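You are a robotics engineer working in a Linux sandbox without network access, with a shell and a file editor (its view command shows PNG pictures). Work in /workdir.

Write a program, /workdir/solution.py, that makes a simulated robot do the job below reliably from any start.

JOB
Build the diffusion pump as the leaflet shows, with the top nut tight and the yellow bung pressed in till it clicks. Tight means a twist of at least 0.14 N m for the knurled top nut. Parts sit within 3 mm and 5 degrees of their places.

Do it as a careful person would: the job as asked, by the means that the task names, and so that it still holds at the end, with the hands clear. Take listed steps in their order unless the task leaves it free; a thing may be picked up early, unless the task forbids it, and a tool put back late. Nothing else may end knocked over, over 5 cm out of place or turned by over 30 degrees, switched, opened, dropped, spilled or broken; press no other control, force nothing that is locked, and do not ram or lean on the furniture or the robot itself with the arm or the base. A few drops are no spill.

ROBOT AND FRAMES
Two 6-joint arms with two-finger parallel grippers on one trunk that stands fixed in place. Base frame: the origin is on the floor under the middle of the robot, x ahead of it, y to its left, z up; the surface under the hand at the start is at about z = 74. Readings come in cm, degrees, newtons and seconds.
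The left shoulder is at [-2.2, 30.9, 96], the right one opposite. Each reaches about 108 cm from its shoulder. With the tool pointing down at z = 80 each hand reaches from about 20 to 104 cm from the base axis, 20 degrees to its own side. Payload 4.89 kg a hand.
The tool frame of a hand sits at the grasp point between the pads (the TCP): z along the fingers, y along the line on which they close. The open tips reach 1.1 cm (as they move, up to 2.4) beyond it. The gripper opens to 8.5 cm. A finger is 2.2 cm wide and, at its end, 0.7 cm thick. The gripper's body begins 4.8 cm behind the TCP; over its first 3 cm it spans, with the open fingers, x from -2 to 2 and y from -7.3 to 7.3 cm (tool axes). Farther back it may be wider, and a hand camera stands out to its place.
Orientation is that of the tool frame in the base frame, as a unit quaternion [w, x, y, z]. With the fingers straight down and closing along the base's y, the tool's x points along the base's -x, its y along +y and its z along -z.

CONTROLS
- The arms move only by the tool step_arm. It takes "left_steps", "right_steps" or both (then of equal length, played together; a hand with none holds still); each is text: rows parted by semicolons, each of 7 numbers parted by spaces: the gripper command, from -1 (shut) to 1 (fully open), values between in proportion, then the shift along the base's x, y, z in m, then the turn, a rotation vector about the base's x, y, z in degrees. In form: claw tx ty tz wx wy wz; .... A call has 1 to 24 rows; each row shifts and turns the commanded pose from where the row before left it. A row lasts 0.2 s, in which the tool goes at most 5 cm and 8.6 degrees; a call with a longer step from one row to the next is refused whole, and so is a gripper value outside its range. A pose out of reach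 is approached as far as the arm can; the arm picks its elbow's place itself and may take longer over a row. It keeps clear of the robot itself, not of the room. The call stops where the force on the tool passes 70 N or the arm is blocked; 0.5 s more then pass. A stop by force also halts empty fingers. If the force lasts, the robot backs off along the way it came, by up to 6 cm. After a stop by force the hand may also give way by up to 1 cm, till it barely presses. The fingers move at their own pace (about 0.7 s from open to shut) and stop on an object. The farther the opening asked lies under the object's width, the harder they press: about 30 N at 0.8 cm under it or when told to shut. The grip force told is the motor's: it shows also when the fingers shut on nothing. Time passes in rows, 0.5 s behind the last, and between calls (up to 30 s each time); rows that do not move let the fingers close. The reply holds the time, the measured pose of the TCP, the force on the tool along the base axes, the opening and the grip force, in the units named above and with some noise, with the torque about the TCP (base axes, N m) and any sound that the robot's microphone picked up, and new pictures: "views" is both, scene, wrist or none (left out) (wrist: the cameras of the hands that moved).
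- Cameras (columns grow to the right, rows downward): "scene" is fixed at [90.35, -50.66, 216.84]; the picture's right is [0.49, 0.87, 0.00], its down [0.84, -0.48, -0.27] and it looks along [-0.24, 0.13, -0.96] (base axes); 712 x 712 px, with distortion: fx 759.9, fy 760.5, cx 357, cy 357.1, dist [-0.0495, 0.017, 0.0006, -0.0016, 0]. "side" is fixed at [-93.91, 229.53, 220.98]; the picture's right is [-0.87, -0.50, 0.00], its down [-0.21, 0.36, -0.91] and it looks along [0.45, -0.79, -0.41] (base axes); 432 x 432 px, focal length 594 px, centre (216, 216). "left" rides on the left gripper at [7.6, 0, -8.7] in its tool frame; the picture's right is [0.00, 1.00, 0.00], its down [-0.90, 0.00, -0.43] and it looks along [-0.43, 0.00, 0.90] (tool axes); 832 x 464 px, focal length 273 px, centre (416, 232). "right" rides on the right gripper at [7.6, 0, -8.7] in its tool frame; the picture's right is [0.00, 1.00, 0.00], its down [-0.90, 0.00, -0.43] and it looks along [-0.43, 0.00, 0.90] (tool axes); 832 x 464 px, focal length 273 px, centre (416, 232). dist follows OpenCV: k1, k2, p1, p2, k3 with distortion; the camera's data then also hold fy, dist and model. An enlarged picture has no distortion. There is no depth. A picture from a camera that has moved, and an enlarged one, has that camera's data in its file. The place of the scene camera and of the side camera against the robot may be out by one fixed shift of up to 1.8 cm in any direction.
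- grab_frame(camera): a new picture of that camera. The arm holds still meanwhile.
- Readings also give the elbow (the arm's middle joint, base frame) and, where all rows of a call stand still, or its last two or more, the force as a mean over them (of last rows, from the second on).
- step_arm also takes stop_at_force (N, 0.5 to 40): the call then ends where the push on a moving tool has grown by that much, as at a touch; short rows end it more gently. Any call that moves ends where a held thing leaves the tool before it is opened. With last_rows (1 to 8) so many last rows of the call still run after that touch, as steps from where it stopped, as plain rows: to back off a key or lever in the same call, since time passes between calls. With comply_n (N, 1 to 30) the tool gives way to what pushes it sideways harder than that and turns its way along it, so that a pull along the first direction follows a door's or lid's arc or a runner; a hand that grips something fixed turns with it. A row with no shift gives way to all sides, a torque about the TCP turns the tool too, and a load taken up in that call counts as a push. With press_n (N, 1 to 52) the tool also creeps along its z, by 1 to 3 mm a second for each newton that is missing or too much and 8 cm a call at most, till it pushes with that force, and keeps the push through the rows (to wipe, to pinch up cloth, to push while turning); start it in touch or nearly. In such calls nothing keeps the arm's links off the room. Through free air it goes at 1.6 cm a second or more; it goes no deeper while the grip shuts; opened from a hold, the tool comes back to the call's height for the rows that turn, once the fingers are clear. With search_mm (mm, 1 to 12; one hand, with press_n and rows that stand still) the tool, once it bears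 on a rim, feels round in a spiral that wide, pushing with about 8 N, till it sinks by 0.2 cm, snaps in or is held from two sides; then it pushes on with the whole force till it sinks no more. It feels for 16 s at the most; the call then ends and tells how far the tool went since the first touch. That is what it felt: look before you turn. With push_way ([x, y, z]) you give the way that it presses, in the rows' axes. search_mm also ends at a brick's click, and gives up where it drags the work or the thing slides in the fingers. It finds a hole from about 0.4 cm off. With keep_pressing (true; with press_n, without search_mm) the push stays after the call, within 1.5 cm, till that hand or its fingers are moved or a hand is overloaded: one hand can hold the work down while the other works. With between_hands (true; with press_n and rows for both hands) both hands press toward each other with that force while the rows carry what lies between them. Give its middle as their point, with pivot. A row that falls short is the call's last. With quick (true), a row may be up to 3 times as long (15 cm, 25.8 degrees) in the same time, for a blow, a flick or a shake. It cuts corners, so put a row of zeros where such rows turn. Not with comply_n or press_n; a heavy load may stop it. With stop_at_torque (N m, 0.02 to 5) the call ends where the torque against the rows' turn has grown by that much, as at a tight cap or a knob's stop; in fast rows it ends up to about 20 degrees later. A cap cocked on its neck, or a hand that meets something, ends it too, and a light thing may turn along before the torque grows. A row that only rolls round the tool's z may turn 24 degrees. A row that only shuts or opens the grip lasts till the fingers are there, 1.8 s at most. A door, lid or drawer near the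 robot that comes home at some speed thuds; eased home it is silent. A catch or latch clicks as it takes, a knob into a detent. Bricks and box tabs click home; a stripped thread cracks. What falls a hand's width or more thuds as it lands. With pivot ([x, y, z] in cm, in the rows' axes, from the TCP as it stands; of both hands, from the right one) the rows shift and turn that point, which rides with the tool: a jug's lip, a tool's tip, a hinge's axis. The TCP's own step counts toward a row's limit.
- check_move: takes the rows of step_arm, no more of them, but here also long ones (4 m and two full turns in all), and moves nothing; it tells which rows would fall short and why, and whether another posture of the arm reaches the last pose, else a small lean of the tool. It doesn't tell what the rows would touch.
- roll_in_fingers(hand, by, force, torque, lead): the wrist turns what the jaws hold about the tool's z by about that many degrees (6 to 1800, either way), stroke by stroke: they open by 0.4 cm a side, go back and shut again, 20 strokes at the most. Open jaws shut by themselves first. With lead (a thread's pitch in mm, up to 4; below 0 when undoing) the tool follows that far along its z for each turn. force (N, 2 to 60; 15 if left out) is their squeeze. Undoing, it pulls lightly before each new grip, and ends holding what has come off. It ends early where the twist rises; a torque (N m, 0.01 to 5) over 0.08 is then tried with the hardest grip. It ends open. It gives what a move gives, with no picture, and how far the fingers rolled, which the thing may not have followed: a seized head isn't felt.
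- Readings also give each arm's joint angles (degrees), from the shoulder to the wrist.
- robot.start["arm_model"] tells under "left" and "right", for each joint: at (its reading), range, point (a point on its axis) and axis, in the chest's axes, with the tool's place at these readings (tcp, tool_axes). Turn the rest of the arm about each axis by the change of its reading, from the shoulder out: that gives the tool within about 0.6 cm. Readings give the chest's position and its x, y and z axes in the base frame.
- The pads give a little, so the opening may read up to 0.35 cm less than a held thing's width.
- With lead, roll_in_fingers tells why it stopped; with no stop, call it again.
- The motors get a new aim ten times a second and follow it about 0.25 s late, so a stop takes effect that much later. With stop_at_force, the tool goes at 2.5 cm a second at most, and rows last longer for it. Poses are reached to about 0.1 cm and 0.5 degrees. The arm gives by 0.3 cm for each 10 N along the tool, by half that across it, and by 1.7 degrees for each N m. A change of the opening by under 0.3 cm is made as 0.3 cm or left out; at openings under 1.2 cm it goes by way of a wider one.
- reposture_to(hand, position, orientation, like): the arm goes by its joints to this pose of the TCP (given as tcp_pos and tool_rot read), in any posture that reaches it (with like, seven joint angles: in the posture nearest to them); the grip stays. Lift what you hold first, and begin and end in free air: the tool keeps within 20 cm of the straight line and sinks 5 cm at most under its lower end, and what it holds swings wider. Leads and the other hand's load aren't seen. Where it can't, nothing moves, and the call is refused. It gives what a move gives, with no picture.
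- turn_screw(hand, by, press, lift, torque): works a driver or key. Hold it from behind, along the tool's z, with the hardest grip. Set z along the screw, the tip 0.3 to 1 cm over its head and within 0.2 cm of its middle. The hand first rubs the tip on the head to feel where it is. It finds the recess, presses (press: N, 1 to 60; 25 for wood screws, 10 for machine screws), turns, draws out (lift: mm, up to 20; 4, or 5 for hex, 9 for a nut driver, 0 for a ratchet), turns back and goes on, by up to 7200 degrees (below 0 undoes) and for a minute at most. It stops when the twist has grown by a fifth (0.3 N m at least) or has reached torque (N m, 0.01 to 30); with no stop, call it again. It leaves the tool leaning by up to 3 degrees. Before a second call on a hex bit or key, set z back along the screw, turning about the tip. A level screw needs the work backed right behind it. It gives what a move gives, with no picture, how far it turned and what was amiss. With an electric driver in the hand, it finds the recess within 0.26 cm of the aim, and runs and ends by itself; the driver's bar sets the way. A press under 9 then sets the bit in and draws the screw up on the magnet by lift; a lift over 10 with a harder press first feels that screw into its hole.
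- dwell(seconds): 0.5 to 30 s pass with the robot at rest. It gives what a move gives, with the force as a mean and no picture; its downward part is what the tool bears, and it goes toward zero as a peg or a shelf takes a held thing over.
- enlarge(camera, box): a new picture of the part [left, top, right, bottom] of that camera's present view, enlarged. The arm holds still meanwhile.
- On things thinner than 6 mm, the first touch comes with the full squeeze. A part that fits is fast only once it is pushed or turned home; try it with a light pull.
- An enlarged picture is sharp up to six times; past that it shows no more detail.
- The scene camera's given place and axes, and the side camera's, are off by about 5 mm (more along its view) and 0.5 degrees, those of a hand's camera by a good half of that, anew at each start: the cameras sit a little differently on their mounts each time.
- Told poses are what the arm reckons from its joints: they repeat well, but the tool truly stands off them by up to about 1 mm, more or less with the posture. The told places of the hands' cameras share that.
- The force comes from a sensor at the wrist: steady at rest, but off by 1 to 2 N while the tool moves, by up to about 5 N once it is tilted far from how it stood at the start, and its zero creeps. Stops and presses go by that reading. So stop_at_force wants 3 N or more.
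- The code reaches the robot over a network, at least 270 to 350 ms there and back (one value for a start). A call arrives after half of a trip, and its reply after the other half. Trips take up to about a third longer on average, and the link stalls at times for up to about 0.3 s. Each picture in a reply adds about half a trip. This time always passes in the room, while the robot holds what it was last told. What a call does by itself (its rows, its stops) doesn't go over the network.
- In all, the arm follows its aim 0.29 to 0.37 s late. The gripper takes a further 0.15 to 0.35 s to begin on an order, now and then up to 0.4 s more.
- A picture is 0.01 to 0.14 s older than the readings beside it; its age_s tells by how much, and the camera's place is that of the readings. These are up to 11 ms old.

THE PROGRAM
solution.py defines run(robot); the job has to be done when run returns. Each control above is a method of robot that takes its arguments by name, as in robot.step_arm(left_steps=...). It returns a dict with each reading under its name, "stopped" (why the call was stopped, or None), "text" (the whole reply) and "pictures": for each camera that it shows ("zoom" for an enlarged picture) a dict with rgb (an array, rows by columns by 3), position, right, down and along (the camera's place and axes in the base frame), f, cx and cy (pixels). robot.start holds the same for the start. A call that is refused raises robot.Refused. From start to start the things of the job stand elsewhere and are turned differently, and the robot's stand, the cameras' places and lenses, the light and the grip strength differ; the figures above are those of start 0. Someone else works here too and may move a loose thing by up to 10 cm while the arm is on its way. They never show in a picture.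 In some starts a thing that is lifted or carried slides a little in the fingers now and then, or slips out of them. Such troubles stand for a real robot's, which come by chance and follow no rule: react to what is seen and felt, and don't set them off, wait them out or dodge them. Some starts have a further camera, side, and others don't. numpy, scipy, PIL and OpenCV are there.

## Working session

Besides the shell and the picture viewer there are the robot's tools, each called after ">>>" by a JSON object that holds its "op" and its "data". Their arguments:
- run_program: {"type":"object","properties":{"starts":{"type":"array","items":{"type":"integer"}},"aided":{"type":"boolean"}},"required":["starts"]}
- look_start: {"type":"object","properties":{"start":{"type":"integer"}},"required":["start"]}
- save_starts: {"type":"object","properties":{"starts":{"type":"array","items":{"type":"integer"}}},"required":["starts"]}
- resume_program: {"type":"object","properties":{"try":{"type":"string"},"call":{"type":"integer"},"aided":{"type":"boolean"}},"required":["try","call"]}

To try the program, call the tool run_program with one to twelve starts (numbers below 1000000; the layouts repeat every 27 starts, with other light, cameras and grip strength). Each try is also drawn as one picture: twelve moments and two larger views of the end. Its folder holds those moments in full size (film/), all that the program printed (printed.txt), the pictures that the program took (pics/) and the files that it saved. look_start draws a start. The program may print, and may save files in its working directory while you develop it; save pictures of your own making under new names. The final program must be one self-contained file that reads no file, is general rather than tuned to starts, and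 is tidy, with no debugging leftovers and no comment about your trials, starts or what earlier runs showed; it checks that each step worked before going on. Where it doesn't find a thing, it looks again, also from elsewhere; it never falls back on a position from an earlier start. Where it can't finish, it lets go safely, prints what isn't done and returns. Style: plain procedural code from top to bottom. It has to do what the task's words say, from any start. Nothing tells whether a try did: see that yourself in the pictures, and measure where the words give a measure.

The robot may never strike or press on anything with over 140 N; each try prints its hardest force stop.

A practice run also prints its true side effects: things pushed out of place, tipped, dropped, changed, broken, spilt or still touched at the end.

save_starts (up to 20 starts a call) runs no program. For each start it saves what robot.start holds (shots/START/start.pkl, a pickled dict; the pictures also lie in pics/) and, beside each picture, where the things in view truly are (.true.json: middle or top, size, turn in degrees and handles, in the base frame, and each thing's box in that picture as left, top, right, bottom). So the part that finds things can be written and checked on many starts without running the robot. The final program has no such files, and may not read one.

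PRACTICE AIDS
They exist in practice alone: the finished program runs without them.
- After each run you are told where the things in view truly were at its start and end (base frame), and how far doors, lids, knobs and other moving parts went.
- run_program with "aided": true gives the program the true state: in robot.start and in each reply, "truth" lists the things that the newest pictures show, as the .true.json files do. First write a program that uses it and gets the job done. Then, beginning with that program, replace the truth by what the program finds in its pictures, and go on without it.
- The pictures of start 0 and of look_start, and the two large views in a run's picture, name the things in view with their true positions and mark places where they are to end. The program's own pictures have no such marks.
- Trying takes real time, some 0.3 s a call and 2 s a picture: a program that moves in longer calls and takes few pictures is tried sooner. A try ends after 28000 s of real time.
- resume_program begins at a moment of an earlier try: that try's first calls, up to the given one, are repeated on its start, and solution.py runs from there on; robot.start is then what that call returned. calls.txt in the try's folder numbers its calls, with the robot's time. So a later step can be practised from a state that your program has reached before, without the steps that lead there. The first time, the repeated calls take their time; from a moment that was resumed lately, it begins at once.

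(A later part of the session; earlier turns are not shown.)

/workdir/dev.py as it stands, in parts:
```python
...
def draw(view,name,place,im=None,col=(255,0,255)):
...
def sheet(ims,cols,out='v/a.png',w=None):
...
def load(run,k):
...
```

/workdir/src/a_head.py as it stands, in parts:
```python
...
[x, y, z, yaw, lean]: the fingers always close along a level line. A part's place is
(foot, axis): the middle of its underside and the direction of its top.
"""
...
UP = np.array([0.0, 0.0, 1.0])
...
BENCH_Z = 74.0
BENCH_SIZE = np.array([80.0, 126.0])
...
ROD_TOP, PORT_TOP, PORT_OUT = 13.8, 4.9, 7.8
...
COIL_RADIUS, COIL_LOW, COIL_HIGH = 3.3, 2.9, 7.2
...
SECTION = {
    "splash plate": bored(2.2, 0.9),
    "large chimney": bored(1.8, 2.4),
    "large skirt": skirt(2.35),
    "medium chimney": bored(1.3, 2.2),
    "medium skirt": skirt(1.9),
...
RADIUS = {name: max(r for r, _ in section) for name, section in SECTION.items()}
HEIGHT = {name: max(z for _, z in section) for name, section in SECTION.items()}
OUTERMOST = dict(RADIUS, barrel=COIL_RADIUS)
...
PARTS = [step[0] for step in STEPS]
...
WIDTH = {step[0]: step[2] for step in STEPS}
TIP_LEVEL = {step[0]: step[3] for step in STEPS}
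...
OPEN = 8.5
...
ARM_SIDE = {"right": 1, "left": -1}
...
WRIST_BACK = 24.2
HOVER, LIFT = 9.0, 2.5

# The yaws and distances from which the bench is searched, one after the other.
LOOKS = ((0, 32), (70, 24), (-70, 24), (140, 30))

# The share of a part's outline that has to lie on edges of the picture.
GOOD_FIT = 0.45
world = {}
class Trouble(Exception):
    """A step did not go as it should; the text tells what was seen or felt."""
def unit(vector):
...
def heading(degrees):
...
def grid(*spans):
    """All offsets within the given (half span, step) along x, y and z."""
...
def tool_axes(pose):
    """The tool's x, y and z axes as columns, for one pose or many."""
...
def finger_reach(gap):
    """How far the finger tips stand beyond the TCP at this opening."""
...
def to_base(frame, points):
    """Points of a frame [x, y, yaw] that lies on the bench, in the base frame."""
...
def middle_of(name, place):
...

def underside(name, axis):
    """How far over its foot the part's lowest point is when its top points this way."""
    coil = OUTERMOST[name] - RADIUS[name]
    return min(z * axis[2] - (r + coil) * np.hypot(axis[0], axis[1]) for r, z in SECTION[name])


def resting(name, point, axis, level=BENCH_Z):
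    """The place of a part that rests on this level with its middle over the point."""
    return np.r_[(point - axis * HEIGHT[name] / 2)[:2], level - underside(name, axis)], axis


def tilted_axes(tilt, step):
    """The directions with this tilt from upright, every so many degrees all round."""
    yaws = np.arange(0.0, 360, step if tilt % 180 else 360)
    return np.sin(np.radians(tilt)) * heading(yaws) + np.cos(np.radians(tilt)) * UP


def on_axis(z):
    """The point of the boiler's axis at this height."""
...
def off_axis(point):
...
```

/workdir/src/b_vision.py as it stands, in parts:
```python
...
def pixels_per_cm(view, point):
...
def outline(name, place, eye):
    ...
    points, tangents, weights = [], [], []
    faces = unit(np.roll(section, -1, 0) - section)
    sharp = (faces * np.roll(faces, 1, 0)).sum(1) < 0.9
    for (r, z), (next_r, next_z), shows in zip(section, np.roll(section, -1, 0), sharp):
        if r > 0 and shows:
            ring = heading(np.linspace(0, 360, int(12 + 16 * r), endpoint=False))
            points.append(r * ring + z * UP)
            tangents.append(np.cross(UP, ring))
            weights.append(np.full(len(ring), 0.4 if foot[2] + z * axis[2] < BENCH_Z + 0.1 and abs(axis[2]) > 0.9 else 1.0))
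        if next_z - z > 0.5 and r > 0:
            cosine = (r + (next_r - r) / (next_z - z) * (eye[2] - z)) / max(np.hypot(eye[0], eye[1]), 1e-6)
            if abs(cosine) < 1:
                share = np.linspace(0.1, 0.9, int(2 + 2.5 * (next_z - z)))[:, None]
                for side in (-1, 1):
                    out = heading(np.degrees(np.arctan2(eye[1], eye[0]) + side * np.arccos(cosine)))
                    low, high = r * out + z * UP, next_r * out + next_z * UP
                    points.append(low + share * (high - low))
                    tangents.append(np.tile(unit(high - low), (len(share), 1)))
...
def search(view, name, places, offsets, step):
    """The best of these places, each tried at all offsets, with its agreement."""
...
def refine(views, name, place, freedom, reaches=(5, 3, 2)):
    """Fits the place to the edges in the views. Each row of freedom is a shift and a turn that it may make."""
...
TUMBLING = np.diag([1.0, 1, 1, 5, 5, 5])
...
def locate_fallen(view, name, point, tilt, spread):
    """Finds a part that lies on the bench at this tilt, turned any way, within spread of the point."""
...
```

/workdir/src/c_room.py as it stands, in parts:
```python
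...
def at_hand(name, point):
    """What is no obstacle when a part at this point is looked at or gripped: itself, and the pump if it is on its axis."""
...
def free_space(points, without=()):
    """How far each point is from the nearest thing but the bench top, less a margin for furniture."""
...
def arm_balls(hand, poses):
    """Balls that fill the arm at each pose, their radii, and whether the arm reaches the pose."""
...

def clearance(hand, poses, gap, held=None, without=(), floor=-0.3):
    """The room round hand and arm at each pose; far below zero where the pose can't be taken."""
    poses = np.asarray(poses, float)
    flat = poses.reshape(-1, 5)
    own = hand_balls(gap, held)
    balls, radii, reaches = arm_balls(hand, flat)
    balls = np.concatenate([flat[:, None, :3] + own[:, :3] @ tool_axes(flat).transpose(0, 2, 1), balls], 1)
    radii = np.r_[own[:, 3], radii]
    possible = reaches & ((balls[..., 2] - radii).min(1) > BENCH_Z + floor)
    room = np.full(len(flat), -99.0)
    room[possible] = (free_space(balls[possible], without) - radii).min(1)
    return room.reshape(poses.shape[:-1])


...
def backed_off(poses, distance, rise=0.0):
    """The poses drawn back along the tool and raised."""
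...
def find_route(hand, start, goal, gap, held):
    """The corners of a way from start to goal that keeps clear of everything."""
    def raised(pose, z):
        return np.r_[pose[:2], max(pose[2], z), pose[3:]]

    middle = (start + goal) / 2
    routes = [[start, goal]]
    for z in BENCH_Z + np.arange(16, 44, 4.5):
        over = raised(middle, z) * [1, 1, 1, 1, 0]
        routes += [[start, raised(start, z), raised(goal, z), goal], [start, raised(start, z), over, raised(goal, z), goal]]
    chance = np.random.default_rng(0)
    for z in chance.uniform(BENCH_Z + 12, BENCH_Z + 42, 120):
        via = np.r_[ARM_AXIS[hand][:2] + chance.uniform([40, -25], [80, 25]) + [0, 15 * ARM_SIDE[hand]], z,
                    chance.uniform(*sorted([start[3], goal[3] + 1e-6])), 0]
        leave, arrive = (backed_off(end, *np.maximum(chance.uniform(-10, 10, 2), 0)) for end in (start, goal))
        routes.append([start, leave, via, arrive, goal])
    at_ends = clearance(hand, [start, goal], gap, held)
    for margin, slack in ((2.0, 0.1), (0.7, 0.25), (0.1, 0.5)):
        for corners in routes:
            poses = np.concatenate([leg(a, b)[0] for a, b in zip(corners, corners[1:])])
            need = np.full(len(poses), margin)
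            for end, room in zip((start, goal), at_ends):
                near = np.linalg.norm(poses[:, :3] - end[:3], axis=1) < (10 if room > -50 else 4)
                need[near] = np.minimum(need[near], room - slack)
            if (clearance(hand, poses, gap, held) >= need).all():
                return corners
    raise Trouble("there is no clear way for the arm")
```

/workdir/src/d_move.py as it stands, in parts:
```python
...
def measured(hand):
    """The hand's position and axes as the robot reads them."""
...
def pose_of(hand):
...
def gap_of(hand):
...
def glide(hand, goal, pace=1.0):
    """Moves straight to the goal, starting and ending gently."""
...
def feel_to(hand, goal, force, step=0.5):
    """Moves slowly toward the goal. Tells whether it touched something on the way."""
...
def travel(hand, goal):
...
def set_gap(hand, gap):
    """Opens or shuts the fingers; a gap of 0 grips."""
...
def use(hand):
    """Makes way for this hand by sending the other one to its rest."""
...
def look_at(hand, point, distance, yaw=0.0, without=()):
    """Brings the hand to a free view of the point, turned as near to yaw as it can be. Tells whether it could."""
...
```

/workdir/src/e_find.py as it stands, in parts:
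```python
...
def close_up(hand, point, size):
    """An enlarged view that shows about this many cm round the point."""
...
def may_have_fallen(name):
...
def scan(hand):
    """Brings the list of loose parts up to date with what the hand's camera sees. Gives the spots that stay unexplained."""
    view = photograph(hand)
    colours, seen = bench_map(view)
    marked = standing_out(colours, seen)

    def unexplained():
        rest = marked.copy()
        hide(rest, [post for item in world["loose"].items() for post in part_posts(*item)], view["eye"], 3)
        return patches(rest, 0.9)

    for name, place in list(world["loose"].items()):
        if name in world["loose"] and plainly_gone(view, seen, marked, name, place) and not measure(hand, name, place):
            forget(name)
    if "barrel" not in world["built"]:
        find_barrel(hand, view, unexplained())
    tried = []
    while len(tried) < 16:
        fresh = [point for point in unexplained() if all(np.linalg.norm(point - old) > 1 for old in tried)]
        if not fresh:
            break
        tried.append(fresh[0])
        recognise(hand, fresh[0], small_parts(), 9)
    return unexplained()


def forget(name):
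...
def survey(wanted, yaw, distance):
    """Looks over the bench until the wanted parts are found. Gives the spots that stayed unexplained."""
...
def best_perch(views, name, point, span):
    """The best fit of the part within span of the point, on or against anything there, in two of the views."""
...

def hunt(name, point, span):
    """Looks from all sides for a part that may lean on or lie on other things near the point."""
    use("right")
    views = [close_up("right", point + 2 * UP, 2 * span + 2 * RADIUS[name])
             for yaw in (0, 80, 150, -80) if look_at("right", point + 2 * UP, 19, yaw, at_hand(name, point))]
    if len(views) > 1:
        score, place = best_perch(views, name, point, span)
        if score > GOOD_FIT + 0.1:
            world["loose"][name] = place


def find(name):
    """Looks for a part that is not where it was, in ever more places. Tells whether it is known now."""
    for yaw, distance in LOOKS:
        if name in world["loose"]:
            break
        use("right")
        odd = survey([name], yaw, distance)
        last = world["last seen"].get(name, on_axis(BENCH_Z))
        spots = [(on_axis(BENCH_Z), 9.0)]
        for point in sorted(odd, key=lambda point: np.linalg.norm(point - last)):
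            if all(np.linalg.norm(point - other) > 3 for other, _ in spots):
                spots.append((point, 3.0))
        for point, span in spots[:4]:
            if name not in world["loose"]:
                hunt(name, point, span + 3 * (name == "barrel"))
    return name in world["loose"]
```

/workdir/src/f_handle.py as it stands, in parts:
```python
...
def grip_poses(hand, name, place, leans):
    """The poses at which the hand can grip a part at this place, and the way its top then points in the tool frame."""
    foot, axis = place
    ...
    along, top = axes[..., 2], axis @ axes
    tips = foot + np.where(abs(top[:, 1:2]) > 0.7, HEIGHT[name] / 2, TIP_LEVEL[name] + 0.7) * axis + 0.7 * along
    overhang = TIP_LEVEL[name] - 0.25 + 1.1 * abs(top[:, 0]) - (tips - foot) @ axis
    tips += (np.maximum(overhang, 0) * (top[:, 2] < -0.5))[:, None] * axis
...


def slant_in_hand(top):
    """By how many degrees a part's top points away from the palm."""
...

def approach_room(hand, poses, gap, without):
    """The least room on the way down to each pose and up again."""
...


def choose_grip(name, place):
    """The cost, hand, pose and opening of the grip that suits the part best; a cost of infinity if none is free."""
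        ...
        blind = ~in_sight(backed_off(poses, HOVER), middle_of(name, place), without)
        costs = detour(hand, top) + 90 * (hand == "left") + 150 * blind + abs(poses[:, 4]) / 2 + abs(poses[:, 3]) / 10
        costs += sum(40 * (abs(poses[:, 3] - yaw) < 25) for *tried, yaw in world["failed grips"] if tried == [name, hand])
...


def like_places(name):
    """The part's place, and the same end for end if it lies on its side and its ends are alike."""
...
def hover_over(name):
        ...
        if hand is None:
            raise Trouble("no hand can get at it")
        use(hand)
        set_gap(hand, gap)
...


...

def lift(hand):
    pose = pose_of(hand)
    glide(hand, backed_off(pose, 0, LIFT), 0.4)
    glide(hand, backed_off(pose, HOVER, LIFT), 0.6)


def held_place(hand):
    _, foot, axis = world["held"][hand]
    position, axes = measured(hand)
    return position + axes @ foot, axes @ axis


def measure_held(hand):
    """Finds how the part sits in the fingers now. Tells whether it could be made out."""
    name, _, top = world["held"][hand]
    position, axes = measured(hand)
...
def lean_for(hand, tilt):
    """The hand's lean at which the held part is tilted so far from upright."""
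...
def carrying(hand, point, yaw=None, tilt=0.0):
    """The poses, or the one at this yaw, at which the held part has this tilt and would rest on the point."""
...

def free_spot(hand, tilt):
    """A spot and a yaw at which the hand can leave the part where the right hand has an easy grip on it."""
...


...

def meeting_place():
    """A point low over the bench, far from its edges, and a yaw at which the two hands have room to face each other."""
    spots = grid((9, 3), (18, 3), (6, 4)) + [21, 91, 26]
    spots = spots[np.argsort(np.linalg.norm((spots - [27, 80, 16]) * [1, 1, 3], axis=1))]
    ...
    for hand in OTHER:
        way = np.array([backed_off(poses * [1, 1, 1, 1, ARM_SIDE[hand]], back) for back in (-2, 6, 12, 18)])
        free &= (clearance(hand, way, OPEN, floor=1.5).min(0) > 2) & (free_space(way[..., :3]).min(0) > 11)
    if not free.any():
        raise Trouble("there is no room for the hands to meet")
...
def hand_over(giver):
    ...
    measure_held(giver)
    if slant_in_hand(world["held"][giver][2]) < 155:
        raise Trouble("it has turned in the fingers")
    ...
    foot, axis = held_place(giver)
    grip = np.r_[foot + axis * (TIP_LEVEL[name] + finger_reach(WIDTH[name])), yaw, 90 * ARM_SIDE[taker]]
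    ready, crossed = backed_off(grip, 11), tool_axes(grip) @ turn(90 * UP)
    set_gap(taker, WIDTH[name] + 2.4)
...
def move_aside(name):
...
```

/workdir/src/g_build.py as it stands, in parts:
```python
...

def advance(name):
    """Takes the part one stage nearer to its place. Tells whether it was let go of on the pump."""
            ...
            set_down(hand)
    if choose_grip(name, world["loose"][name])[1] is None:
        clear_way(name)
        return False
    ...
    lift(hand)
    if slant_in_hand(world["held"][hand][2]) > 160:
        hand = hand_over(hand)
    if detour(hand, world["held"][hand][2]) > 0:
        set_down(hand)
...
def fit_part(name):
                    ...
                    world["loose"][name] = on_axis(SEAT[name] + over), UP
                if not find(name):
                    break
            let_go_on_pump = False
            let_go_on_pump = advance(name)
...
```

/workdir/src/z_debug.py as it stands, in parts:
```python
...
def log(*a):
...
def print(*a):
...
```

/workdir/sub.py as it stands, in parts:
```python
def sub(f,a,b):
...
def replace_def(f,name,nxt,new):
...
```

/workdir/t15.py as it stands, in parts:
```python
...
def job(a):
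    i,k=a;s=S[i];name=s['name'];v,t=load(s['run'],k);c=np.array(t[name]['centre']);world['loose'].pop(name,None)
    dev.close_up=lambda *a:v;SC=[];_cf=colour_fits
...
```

```bash
cd /workdir; f(){ grep -v "let go by" | uniq | cut -c1-230; }; sed -n '/DROP medium chimney/,$p' runs/015_start1/log.txt | grep -v "look \[" | f | head -9; grep -h "lowered barrel" runs/01[34]*/log.txt; grep -B3 "caught 4.9" runs/015_start4/log.txt | f;  grep -B4 -A1 "met something" runs/015_start7/log.txt | f; cat > t19.py <<'EOF'
from dev import *
import re
R={}
for f in sorted(glob.glob('runs/01[45]_*/log.txt')):
    run=f.split('/')[1]
    for l in open(f):
        m=re.search(r'recognise right \[.*?\] ([a-z ]+) v(\d+) .*TRUE .* (89|90|91)$',l)
        if m:
            n=m[1];v,t=load(run,int(m[2]));c=np.array(t[n]['centre'])
            if pixels_per_cm(v,c)<45 and n!='barrel' or len(R.get(n,[]))>5:continue
            sc,pl=locate_fallen(v,n,c,90,1.0);s2,q=refine([v],n,pl,TUMBLING[[0,1,2,5]],(5,3,2))
            R.setdefault(n,[]).append(f"{sc:.2f}>{s2:.2f} z{middle_of(n,q)[2]-74-OUTERMOST[n]:.2f} e{np.linalg.norm((middle_of(n,pl)-c)[:2]):.2f}>{np.linalg.norm((middle_of(n,q)-c)[:2]):.2f}")
for n in R: print(n,R[n])
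EOF
python3 t19.py
```

```text
[173 343] >> DROP medium chimney [ 70.01 -19.43  94.5  -48.98 -24.97] TRUE [66.8, -17.3, 75.2] 90
[188 376]   recognise right [ 33.38 -57.6   75.2 ] None v60 medium chimney:0.36 cold cap:0.15 small chimney:0.12
[199 404] >> perch medium chimney [ 71.58 -30.96  74.  ] 9.0 [62, 63, 64, 65] 0.43 (array([ 71.11, -37.88,  80.55]), array([-0.34,  0.22,  0.92])) TRUE [66.8, -17.3, 75.2] 90 v65 medium chimney:0.43 medium chimney:0.41 medium chim
[208 433] >> perch medium chimney [ 33.38 -57.6   75.2 ] 3.0 [66, 67, 68, 69] 0.57 (array([ 31.2 , -54.85,  75.11]), array([-0.94, -0.  ,  0.34])) TRUE [66.8, -17.3, 75.2] 90 v69 medium chimney:0.57 medium chimney:0.52 medium chim
[208 433] grip medium chimney (inf, None, None, None)
[208 433] >> medium chimney: no hand can get at it
[208 433] grip medium chimney (inf, None, None, None)
[208 433] >> medium chimney: no hand can get at it
[208 433] grip medium chimney (inf, None, None, None)
[263 678]   lowered barrel [ 71.56 -35.85  77.43] 77.4 [-1.1, 0.2, -1.8]
[787 1877]   lowered barrel [ 76.62 -30.95  77.43] 77.4 [1.4, -0.4, -1.1]
[214 425]   shut right medium chimney [ 71.56 -18.67  77.09  -0.11   0.23] 2.49 (array([ 0.02, -0.  ,  3.08]), array([-0.,  0., -1.]))
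[219 432]   held medium chimney [ 0.04  0.08 -0.02] tilt 0.2 v61 medium chimney:0.69 medium chimney:0.8 medium chimney:0.8 mid [ 71.56 -30.78  91.91] TRUE [71.7, -30.9, 91.9] 0 gap 2.49
[222 438]     step_arm stopped in row 4 (right hand): FORCE [] [71.62, -30.91, 89.31] [-0.6, -0.2, 0.8] [0.03, 0.0, 0.03] 2.49
[222 440] >> medium chimney: caught 4.9 cm too high
[68 133] grip large chimney (np.float64(2.25), 'right', array([ 87.21, -31.33,  77.31, -22.5 ,   0.  ]), np.float64(6.0))
[72 138]   recognise right [ 87.21 -31.33  75.2 ] large chimney v30 large chimney:0.83 small chimney:0.32 medium chimney:0.32 [ 87.09 -31.39  75.2 ] [0. 0. 1.] TRUE [87.2, -31.3, 75.2] 0
[75 145]     step_arm stopped in row 4 (right hand): FORCE [] [87.12, -31.39, 78.12] [0.2, -0.6, 1.5] [-0.01, 0.04, -0.01] 6.01
[77 149]   recognise right [ 87.09 -31.39  75.2 ] None v31 large chimney:0.08 large skirt:0.06 large chimney:0.06
[77 149] >> large chimney: the fingers met something on the way down
[78 153] look [ 87.09 -31.37 105.97   0.23  -0.11] True
large chimney ['0.82>0.81 z0.03 e0.11>0.12', '0.83>0.82 z0.01 e0.11>0.10', '0.79>0.78 z0.03 e0.10>0.11', '0.82>0.86 z-0.04 e0.32>0.22', '0.87>0.87 z0.06 e0.11>0.12', '0.62>0.81 z-0.09 e0.43>0.14']
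medium chimney ['0.77>0.77 z0.10 e0.04>0.05', '0.78>0.79 z-0.05 e0.27>0.14', '0.81>0.86 z0.12 e0.09>0.10', '0.90>0.93 z0.13 e0.04>0.05', '0.71>0.71 z0.07 e0.07>0.10', '0.70>0.78 z-0.08 e0.48>0.26']
small chimney ['0.71>0.83 z0.22 e0.07>0.10', '0.76>0.76 z-0.01 e0.21>0.19', '0.65>0.80 z-1.31 e0.12>0.04', '0.79>0.81 z0.06 e0.18>0.20']
barrel ['0.78>0.77 z0.12 e0.07>0.08', '0.69>0.78 z0.01 e0.23>0.08']
top nut ['0.79>0.81 z0.08 e0.06>0.09', '0.60>0.69 z-0.08 e0.43>0.23', '0.70>0.74 z-0.06 e0.46>0.28', '0.68>0.68 z-0.02 e0.07>0.07', '0.63>0.73 z-0.09 e0.43>0.19', '0.71>0.74 z-0.07 e0.40>0.19']
```

```bash
cd /workdir; cat > t19.py <<'EOF'
from dev import *
ims=[]
for k in (59,66,67,68):
    v,t=load('015_start1',k);ims.append(draw(v,'medium chimney',resting('medium chimney',np.array([31.2,-54.85,75.11]),unit(np.array([-.94,0,.01])))))
sheet(ims,2,w=600)
EOF
python3 t19.py
```

```text
(no output)
```

View /workdir/v/a.png

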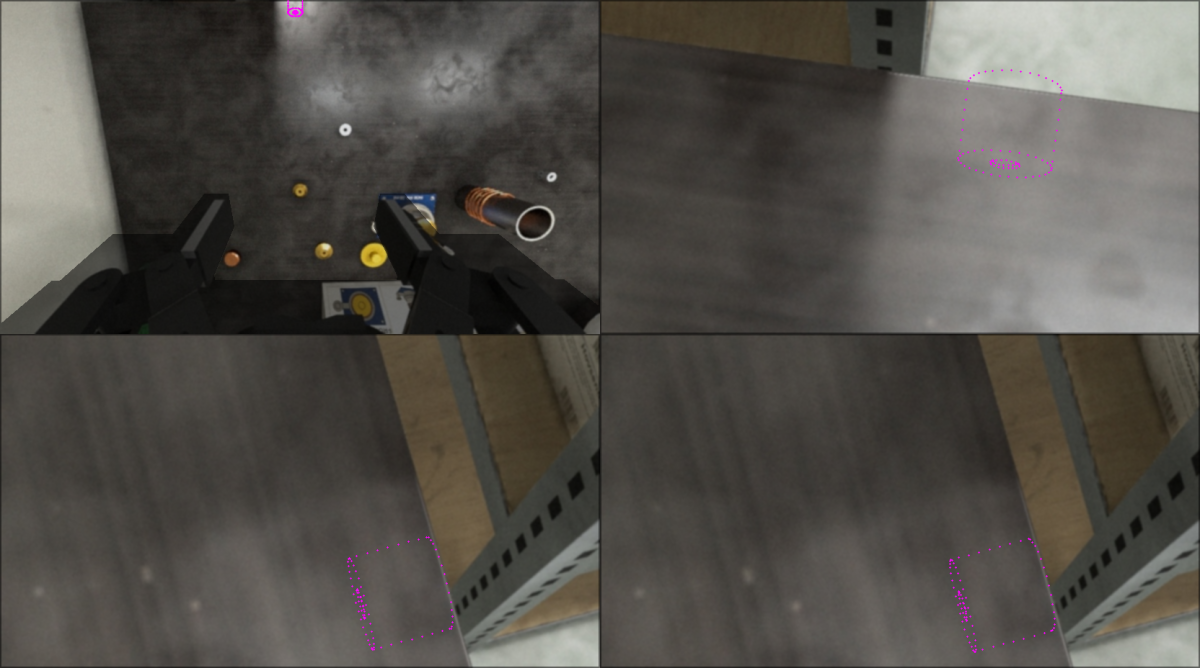

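```bash
cd /workdir; python3 - <<'EOF'
from sub import *
# outline weights, lying level
sub('b_vision.py','''            weights.append(np.full(len(ring), 0.4 if foot[2] + z * axis[2] < BENCH_Z + 0.1 and abs(axis[2]) > 0.9 else 1.0))
''','''            in_shadow = foot[2] + z * axis[2] < BENCH_Z + 0.1 and abs(axis[2]) > 0.9
            weights.append(np.full(len(ring), (0.4 if in_shadow else 1.0) * min(0.3 + abs(unit(eye - z * UP)[2]), 1)))
''')
replace_def('a_head.py','underside','tilted_axes','''
def underside(name, axis):
    """How far over its foot the part's lowest point is when its top points this way. On its side it lies on a flat."""
    across = np.hypot(axis[0], axis[1]) * (COIL_RADIUS / RADIUS[name] if name == "barrel" else 0.93)
    return min(z * axis[2] - r * across for r, z in SECTION[name])


def resting(name, point, axis):
    """The place of a part that rests on the bench with its middle over the point."""
    return np.r_[(point - axis * HEIGHT[name] / 2)[:2], BENCH_Z - underside(name, axis)], axis
''')
sub('a_head.py','''HOVER, LIFT = 9.0, 2.5
''','''HOVER, LIFT = 9.0, 2.5
FINGER_WIDTH = 2.2
# The hand's greatest lean at the bench, and how far from upright a part may be let go there and still settle on its foot.
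STEEPEST = 47.0
SETTLES = {name: np.degrees(np.arctan2(2 * RADIUS[name], HEIGHT[name])) - 17 for name in PARTS}
''')
# room
sub('c_room.py','def clearance(hand, poses, gap, held=None, without=(), floor=-0.3):','def clearance(hand, poses, gap, held=None, without=()):')
sub('c_room.py','''    balls, radii, reaches = arm_balls(hand, flat)
    balls = np''','''    balls, radii, reaches = arm_balls(hand, flat)
    reaches &= (balls[..., 2] - radii).min(1) > BENCH_Z + 2
    balls = np''')
sub('c_room.py','BENCH_Z + floor)','BENCH_Z - 0.3)')
sub('c_room.py','''    at_ends = clearance(hand, [start, goal], gap, held)
''','''    at_ends = clearance(hand, [start, goal], gap, held)
    if at_ends[1] < -0.5:
        raise Trouble("there is no room for the arm where it should go")
''')
# hunt / find
replace_def('e_find.py','hunt',None,'''
def hunt(name, point, span):
    """Looks from all sides for a part that may lean on or lie on other things near the point."""
    use("right")
    views = []
    for yaw in (0, 80, 150, -80):
        if look_at("right", point + 2 * UP, 19, yaw, at_hand(name, point)):
            view = close_up("right", point + 2 * UP, 2 * span + 2 * RADIUS[name])
            if all(np.linalg.norm(view["eye"] - other["eye"]) > 4 for other in views):
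                views.append(view)
    if len(views) > 1:
        score, place = best_perch(views, name, point, span)
        if score > GOOD_FIT + 0.15:
            world["loose"][name] = place


def find(name, looks):
    """Looks for a part that is not where it was, in ever more places. Tells whether it is known now."""
    for yaw, distance in looks:
        if name in world["loose"]:
            break
        use("right")
        odd = survey([name], yaw, distance)
        last = world["last seen"].get(name, on_axis(BENCH_Z))
        spots = [(on_axis(BENCH_Z), 9.0)]
        for point in sorted(odd, key=lambda point: np.linalg.norm(point - last)):
            if all(np.linalg.norm(point - other) > 3 for other, _ in spots):
                spots.append((point, 3.0))
        for point, span in spots[:4]:
            if name not in world["loose"]:
                hunt(name, point, span + 3 * (name == "barrel"))
    return name in world["loose"]
''')
# handling
sub('f_handle.py','''    tips = foot + np.where(abs(top[:, 1:2]) > 0.7, HEIGHT[name] / 2, TIP_LEVEL[name] + 0.7) * axis + 0.7 * along
''','''    to_hand_over = (top[:, 2] > 0.9) & (2 * RADIUS[name] < FINGER_WIDTH)
    pads = np.select([abs(top[:, 1]) > 0.7, to_hand_over], [HEIGHT[name] / 2, 0.15], TIP_LEVEL[name] + 0.7)
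    tips = foot + pads[:, None] * axis + 0.7 * along
''')
replace_def('f_handle.py','detour','approach_room','''
def detour(hand, name, top):
    """A cost for the handling that has to follow a grip before the part can go on to the pump."""
    slant, square = slant_in_hand(top), abs(top[..., 1]) < 0.08
    ways = [(slant < 4) & (hand == "right"), slant < STEEPEST + SETTLES[name], slant > 174]
    return np.select([square & way for way in ways], [0, 60, 120], 200)
''')
sub('f_handle.py','detour(hand, top) + 90','detour(hand, name, top) + 90')
replace_def('f_handle.py','lift','held_place','''
def lift(hand):
    """Lifts the part; by feel past the boiler's side port, and draws it out if it catches under that."""
    pose = pose_of(hand)
    rise, step = (PORT_TOP + 0.5, 0.25) if off_axis(pose) < PORT_OUT + 5 else (LIFT, 0.5)
    for _ in range(3):
        if not feel_to(hand, backed_off(pose, 0, rise), 10, step):
            return glide(hand, backed_off(pose, HOVER, LIFT), 0.6)
        ways = backed_off(pose, 0, 0.2) + np.pad(1.5 * heading(np.arange(0, 360, 15.0)), ((0, 0), (0, 2)))
        pose = ways[clearance(hand, ways, gap_of(hand), world["held"][hand]).argmax()]
        feel_to(hand, pose, 10, step)
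    set_gap(hand, gap_of(hand) + 1)
    feel_to(hand, backed_off(pose, HOVER), 10)
    raise Trouble("it is caught under something")
''')
replace_def('f_handle.py','free_spot','meeting_place','''
def settled(name, spot, axis):
    """The place that a part takes when it is let go on this spot with its top pointing this way."""
    return resting(name, spot, np.sign(axis[2]) * UP if abs(axis[2]) > 0.6 else unit(axis * [1, 1, 0]))


def free_spot(hand, tilt):
    """A spot and a yaw at which the hand can leave the part where the right hand has an easy grip on it."""
    name, _, top = world["held"][hand]
    spots = to_base(world["bench"], grid((15, 3), (36, 3)) + [30, BENCH_SIZE[1] / 2, 0])
    spots = spots[free_space(spots + 0.5 * UP) > OUTERMOST[name] + 4 + HEIGHT[name] / 2 * (abs(tilt) > 5)]
    ways = np.linalg.norm(spots - pose_of(hand)[:3], axis=1) + 1.5 * np.linalg.norm(spots - on_axis(BENCH_Z), axis=1)
    for spot in spots[np.argsort(ways)]:
        poses = carrying(hand, spot + 0.6 * UP, None, tilt)[::4]
        poses = poses[approach_room(hand, poses, OPEN, ()) > 1.5]
        for pose in sorted(poses, key=lambda pose: abs(pose[3] - pose_of(hand)[3])):
            place = settled(name, spot, tool_axes(pose) @ top)
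            regrips, tops = grip_poses("right", name, place, (0,) if place[1][2] else (-45, 45))
            easy = detour("right", name, tops) <= 120
            if (approach_room("right", regrips[easy], OPEN, ()) > 1.5).sum() >= min(4, easy.sum() / 4):
                return spot, pose[3]
    raise Trouble("there is no free spot to put it on")


def set_down(hand):
    """Puts the held part on a free spot of the bench, so that it stands if the hand can lean that far, and lets go."""
    name = world["held"][hand][0]
    lean = lean_for(hand, 0)
    tilt = lean - np.clip(lean, -STEEPEST, STEEPEST)
    if abs(tilt) > SETTLES[name] + 3:
        tilt = min((180, 90, -90), key=lambda tilt: abs(lean_for(hand, tilt)))
    spot, yaw = free_spot(hand, tilt)
    use(hand)
    travel(hand, backed_off(carrying(hand, spot, yaw, tilt), HOVER, LIFT))
    measure_held(hand)
    if abs(lean_for(hand, tilt)) > STEEPEST + 4:
        raise Trouble("it has turned in the fingers")
    glide(hand, carrying(hand, spot + 2 * LIFT * UP, yaw, tilt), 0.6)
    if not feel_to(hand, carrying(hand, spot + 1.3 * UP, yaw, tilt), 4):
        feel_to(hand, carrying(hand, spot - 1.0 * UP, yaw, tilt), 4, 0.12)
    world["loose"][name] = settled(name, spot, held_place(hand)[1])
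    set_gap(hand, gap_of(hand) + 2.4)
    glide(hand, backed_off(pose_of(hand), HOVER), 0.6)
''')
sub('f_handle.py','''        way = np.array([backed_off(poses * [1, 1, 1, 1, ARM_SIDE[hand]], back) for back in (-2, 6, 12, 18)])
        free &= (clearance(hand, way, OPEN, floor=1.5).min(0) > 2) & (free_space(way[..., :3]).min(0) > 11)
''','''        way = np.array([backed_off(poses * [1, 1, 1, 1, ARM_SIDE[hand]], back, -2) for back in (-2, 6, 12, 18)])
        free &= (clearance(hand, way, OPEN).min(0) > 2) & (free_space(way[..., :3]).min(0) > 10)
''')
sub('f_handle.py','grid((9, 3), (18, 3), (6, 4)) + [21, 91, 26]','grid((9, 3), (18, 3), (6, 2)) + [21, 91, 26]')
sub('f_handle.py','''    if slant_in_hand(world["held"][giver][2]) < 155:''','''    if slant_in_hand(world["held"][giver][2]) < 173:''')
sub('f_handle.py','''    grip = np.r_[foot + axis * (TIP_LEVEL[name] + finger_reach(WIDTH[name])), yaw, 90 * ARM_SIDE[taker]]
''','''    covered = (measured(giver)[0] - foot) @ axis + finger_reach(gap_of(giver))
    level = max(TIP_LEVEL[name], covered + 0.25) if gap_of(giver) < FINGER_WIDTH else TIP_LEVEL[name]
    grip = np.r_[foot + axis * (level + finger_reach(WIDTH[name])), yaw, 90 * ARM_SIDE[taker]]
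''')
# building
sub('g_build.py','''    if slant_in_hand(world["held"][hand][2]) > 160:''','''    if slant_in_hand(world["held"][hand][2]) > 174:''')
sub('g_build.py','detour(hand, world["held"][hand][2])','detour(hand, name, world["held"][hand][2])')
sub('g_build.py','''    raise Trouble("no hand can get at it")
''','''    forget(name)
    raise Trouble("no hand can get at it")
''')
sub('g_build.py','''    if choose_grip(name, world["loose"][name])[1] is None:
''','''    if all(choose_grip(name, place)[1] is None for place in like_places(name)):
''')
sub('g_build.py','''                if not find(name):
                    break
''','''                if not (find(name, LOOKS[:2]) or find_in_barrel(name) or find(name, LOOKS[2:])):
                    break
''')
sub('g_build.py','''def advance(''','''def find_in_barrel(name):
    """Lifts the barrel aside, in case the part has fallen into it. Tells whether the part is known now."""
    if "barrel" not in world["loose"] or not may_have_fallen(name):
        return False
    spot = middle_of("barrel", world["loose"]["barrel"])
    move_aside("barrel")
    world["last seen"][name] = spot
    return find(name, LOOKS[:1])


def advance(''')
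EOF
./mk.sh; python3 t18.py | cut -c1-150 | awk 'NR%3==0'; python3 t15.py 2>&1 | cut -c1-150
```

```text
1739 solution.py
010_start3 [ 34.55 -93.9    0.  ] [18. 97. 20.] (array([52.55,  3.1 , 94.  ]), np.float64(40.0)) [5, 5, 2, 2] 0.4
010_start8 [ 43.   -93.75  -0.7 ] [ 15. 103.  20.] (array([59.257,  9.059, 94.   ]), np.float64(50.0)) [2, 5, 2, 2] 0.3
011_start12 [ 29.6 -93.9   0. ] [18. 97. 20.] (array([47.6,  3.1, 94. ]), np.float64(30.0)) [5, 5, 2, 2] 0.4
011_start27 [ 24.75 -94.2    0.  ] [24. 97. 20.] (array([48.75,  2.8 , 94.  ]), np.float64(30.0)) [5, 5, 2, 2] 0.4
011_start35 [ 43.4 -94.   -0.4] [ 15. 103.  20.] (array([59.119,  8.893, 94.   ]), np.float64(50.0)) [2, 5, 2, 2] 0.4
011_start9 [ 24.75 -94.05   0.  ] [24. 97. 20.] (array([48.75,  2.95, 94.  ]), np.float64(30.0)) [5, 5, 2, 2] 0.4
0 v48 small chimney 0 -> None  [(0.77, small chimney, 0), (0.43, top nut, 0)] 1.6s
0 v51 small chimney 0 -> None  [(0.56, small chimney, 0), (0.41, top nut, 0)] 1.5s
1 v41 medium chimney 90 -> None  [(0.23, medium chimney, 0), (0.19, small chimney, 0)] 0.8s
1 v44 medium chimney 90 -> None  [(0.23, cold cap, 0, False), (0.15, small skirt, 0, False)] 0.6s
2 v51 small chimney 90 -> None  [(0.28, large skirt, 0, False), (0.25, small chimney, 0)] 0.8s
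2 v54 small chimney 90 -> None  [(0.26, medium skirt, 0), (0.25, small chimney, 0, False)] 1.9s
3 v61 top nut 180 -> ok d 0.02 tilt 0 yaw 0 [(0.71, top nut, 0), (0.27, small chimney, 0)] 1.7s
3 v64 top nut 180 -> ok d 0.05 tilt 0 yaw 0 [(0.7, top nut, 0), (0.3, small chimney, 0)] 1.7s
4 v70 barrel 90 -> None  [(0.19, barrel, 0, False)] 0.7s
4 v73 barrel 90 -> None  [(0.13, barrel, 0, False)] 0.3s
5 v32 large skirt 180 -> ok d 0.09 tilt 0 yaw 0 [(0.55, large skirt, 0), (0.49, large chimney, 0, False)] 1.8s
5 v35 large skirt 180 -> None  [(0.44, large chimney, 0, False), (0.38, small chimney, 0, False)] 1.8s
6 v44 small chimney 90 -> None  [(0.22, small chimney, 0), (0.19, medium chimney, 0)] 1.8s
6 v47 small chimney 90 -> None  [(0.22, small chimney, 0), (0.16, top nut, 0)] 1.9s
7 v58 barrel 90 -> None  [(0.22, barrel, 0, False)] 0.7s
7 v61 barrel 90 -> None  [(0.1, barrel, 0, False)] 0.8s
8 v66 bung 180 -> None  [(0.33, bung, 0), (0.27, large skirt, 0, False)] 0.7s
8 v69 bung 180 -> None  [(0.24, bung, 0), (0.2, large skirt, 0)] 0.7s
9 v32 large chimney 0 -> None  [(0.33, large skirt, 0, False), (0.29, small chimney, 0)] 1.3s
9 v35 large chimney 0 -> None  [(0.3, small chimney, 0), (0.27, medium chimney, 0)] 0.7s
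10 v40 large skirt 180 -> ok d 0.23 tilt 0 yaw 0 [(0.52, large skirt, 0), (0.49, large chimney, 0, False)] 0.8s
10 v43 large skirt 180 -> ok d 0.21 tilt 0 yaw 0 [(0.45, large skirt, 0), (0.45, large chimney, 0, False)] 0.7s
11 v52 small chimney 90 -> None  [(0.32, small chimney, 0), (0.25, top nut, 0)] 1.5s
11 v55 small chimney 90 -> None  [(0.23, large chimney, 0), (0.22, medium skirt, 0, False)] 1.6s
12 v67 bung 144 -> None  [(0.35, large skirt, 0), (0.27, cold cap, 0)] 1.4s
12 v70 bung 144 -> None  [(0.3, cold cap, 0), (0.25, large skirt, 0)] 0.7s
13 v39 medium chimney 90 -> None  [(0.21, large chimney, 0), (0.2, top nut, 0)] 0.8s
13 v42 medium chimney 90 -> None  [(0.16, top nut, 0), (0.16, medium skirt, 0, False)] 0.7s
14 v55 top nut 180 -> ok d 0.06 tilt 0 yaw 0 [(0.77, top nut, 0), (0.37, small chimney, 0)] 1.7s
14 v58 top nut 180 -> ok d 0.06 tilt 0 yaw 0 [(0.75, top nut, 0), (0.36, small chimney, 0)] 1.6s
15 v65 cold cap 180 -> ok d 0.11 tilt 0 yaw 0 [(0.53, cold cap, 0), (0.35, small skirt, 0)] 1.7s
15 v68 cold cap 180 -> ok d 0.16 tilt 0 yaw 0 [(0.45, cold cap, 0), (0.43, medium chimney, 0, False)] 1.4s
16 v44 small chimney 90 -> None  [(0.25, small chimney, 0), (0.23, medium chimney, 0)] 1.3s
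16 v47 small chimney 90 -> None  [(0.21, top nut, 0), (0.2, small chimney, 0)] 1.6s
17 v51 small skirt 180 -> None  [(0.57, top nut, 0, False), (0.45, small skirt, 0)] 1.6s
17 v54 small skirt 180 -> None  [(0.32, cold cap, 0), (0.31, top nut, 0, False)] 1.3s
18 v60 cold cap 180 -> ok d 0.05 tilt 0 yaw 0 [(0.51, cold cap, 0), (0.42, medium chimney, 0, False)] 1.6s
18 v63 cold cap 180 -> None  [(0.43, medium chimney, 0, False), (0.42, cold cap, 0)] 1.2s
19 v67 barrel 90 -> None  [(0.16, barrel, 0, False)] 0.3s
19 v70 barrel 90 -> None  [(0.1, barrel, 0, False)] 0.2s
20 v31 medium chimney 90 -> None  [(0.27, medium chimney, 0), (0.25, top nut, 0)] 0.8s
20 v34 medium chimney 90 -> None  [(0.23, large chimney, 0), (0.21, medium skirt, 0, False)] 1.1s
21 v44 small skirt 180 -> None  [(0.7, top nut, 0, False), (0.56, medium chimney, 0, False)] 0.8s
21 v47 small skirt 180 -> None  [(0.46, top nut, 0, False), (0.44, small chimney, 0, False)] 0.5s
22 v55 barrel 90 -> None  [(0.17, barrel, 0, False)] 0.4s
22 v58 barrel 90 -> None  [(0.13, barrel, 0, False)] 0.2s
```

```bash
cd /workdir; sed -i "s/world\['loose'\].pop(name,None)/world['loose'].pop(name,None);world['last seen'][name]=c/" t15.py; python3 t15.py > v/t15.txt 2>&1; python3 - <<'EOF'
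import re
for l in open('/workdir/v/t15.txt'):
    m=re.match(r'(\d+) v\d+ (.+) (\d+) -> (\S+) +(?:d ([\d.]+) tilt (\d+))?.*?\[\(([\d.]+)',l)
    if m[4]!='ok' or float(m[5])>.25 or (abs(int(m[3])-int(m[6]))>3 and 'nut' not in l) or float(m[7])<.6: print(l[:150].strip())
EOF
```

```text
0 v48 small chimney 0 -> None  [(0.77, small chimney, 0), (0.43, top nut, 0)] 1.3s
0 v51 small chimney 0 -> None  [(0.56, small chimney, 0), (0.41, top nut, 0)] 1.6s
2 v51 small chimney 90 -> None  [(0.29, small chimney, 90), (0.28, large skirt, 0, False)] 2.2s
2 v54 small chimney 90 -> ok d 1.49 tilt 90 yaw 76 [(0.53, small chimney, 90), (0.26, medium skirt, 0)] 2.7s
4 v70 barrel 90 -> ok d 0.11 tilt 90 yaw 168 [(0.5, barrel, 90, False), (0.19, barrel, 0, False)] 1.1s
4 v73 barrel 90 -> ok d 0.09 tilt 90 yaw 171 [(0.52, barrel, 90, False), (0.13, barrel, 0, False)] 0.8s
7 v58 barrel 90 -> ok d 0.11 tilt 90 yaw 90 [(0.52, barrel, 90, False), (0.22, barrel, 0, False)] 1.9s
7 v61 barrel 90 -> ok d 0.17 tilt 90 yaw 88 [(0.42, barrel, 90), (0.1, barrel, 0, False)] 2.2s
9 v32 large chimney 0 -> None  [(0.33, large skirt, 0, False), (0.33, large chimney, 90)] 1.6s
9 v35 large chimney 0 -> None  [(0.3, small chimney, 0), (0.28, large chimney, 90)] 0.7s
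11 v52 small chimney 90 -> None  [(0.59, small chimney, 90), (0.32, small chimney, 0)] 2.8s
11 v55 small chimney 90 -> None  [(0.64, small chimney, 90), (0.23, large chimney, 0)] 1.2s
17 v54 small skirt 180 -> ok d 0.26 tilt 180 yaw 0 [(0.82, small skirt, 180), (0.32, cold cap, 0)] 0.9s
19 v70 barrel 90 -> ok d 0.22 tilt 90 yaw 100 [(0.54, barrel, 90, False), (0.1, barrel, 0, False)] 0.8s
20 v31 medium chimney 90 -> ok d 0.03 tilt 90 yaw 48 [(0.59, medium chimney, 90), (0.27, medium chimney, 0)] 2.0s
22 v55 barrel 90 -> ok d 0.03 tilt 90 yaw 177 [(0.57, barrel, 90, False), (0.17, barrel, 0, False)] 1.7s
22 v58 barrel 90 -> ok d 0.03 tilt 90 yaw 177 [(0.56, barrel, 90, False), (0.13, barrel, 0, False)] 0.5s
```

```bash
cd /workdir && ls && cat mk.sh && wc -l src/* && cat harness/drop2.py
```

```text
__pycache__
cal0.npy
dev.py
ev.py
harness
lib0.py
m1.py
m2.py
m3.py
m4.py
meas.py
meas_in.py
mk.sh
mont.py
mounts.pkl
pics
rect.py
runs
shots
shots.py
solution.py
src
src_v2
start0
sub.py
t.py
t1.py
t10.py
t11.py
t12.py
t13.py
t14.py
t15.py
t16.py
t17.py
t18.py
t19.py
t2.py
t20.py
t3.py
t4.py
t5.py
t6.py
t7.py
t8.py
t9.py
v
#!/bin/sh
cd /workdir
if [ "$1" = final ]; then cat src/[a-y]_*.py > solution.py; else cat src/[a-z]_*.py > solution.py; fi
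python3 -m py_compile solution.py && wc -l solution.py
  206 src/a_head.py
  295 src/b_vision.py
  173 src/c_room.py
  124 src/d_move.py
  374 src/e_find.py
  287 src/f_handle.py
  210 src/g_build.py
   70 src/z_debug.py
 1739 total


# ---- harness: let each part go once on its way to the pump
_lower=lower_on;DROPPED=set();RNG=[]
def lower_on(name):
    if name in DROPPED: return _lower(name)
    DROPPED.add(name);hand='right'
    if not RNG: RNG.append(np.random.default_rng(int(abs(world['boiler'][0])*1000)%9973))
    rng=RNG[0]
    start=pose_of(hand); goal=carrying(hand,on_axis(entry_height(name)+3),0)
    corners=find_route(hand,start,goal,gap_of(hand),world['held'][hand])
    P=np.concatenate([leg(a,b)[0] for a,b in zip(corners,corners[1:])])
    d=np.linalg.norm(P[:,:2]-goal[:2],axis=1)
    want=rng.uniform(5,max(10,d[0]))
    p=P[int(np.argmax(d<=want))].copy()
    for _ in range(20):
        q=p.copy();q[4]=rng.choice([-1,1])*rng.uniform(20,48)*(.5 if name=='barrel' else 1);q[3]=rng.uniform(-60,60);q[2]=max(q[2],BENCH_Z+(24 if name=='barrel' else 13))
        if clearance(hand,q,gap_of(hand),world['held'][hand])>2: p=q;break
    travel(hand,p);set_gap(hand,OPEN);world['last seen'][name]=measured(hand)[0]
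    world['robot'].dwell(seconds=1.5)
    DBG['truth'].pop(name,None);world['robot'].grab_frame(camera='scene')
    log('>> DROP',name,p,tr(name))
    raise Trouble('let go by the harness')
```

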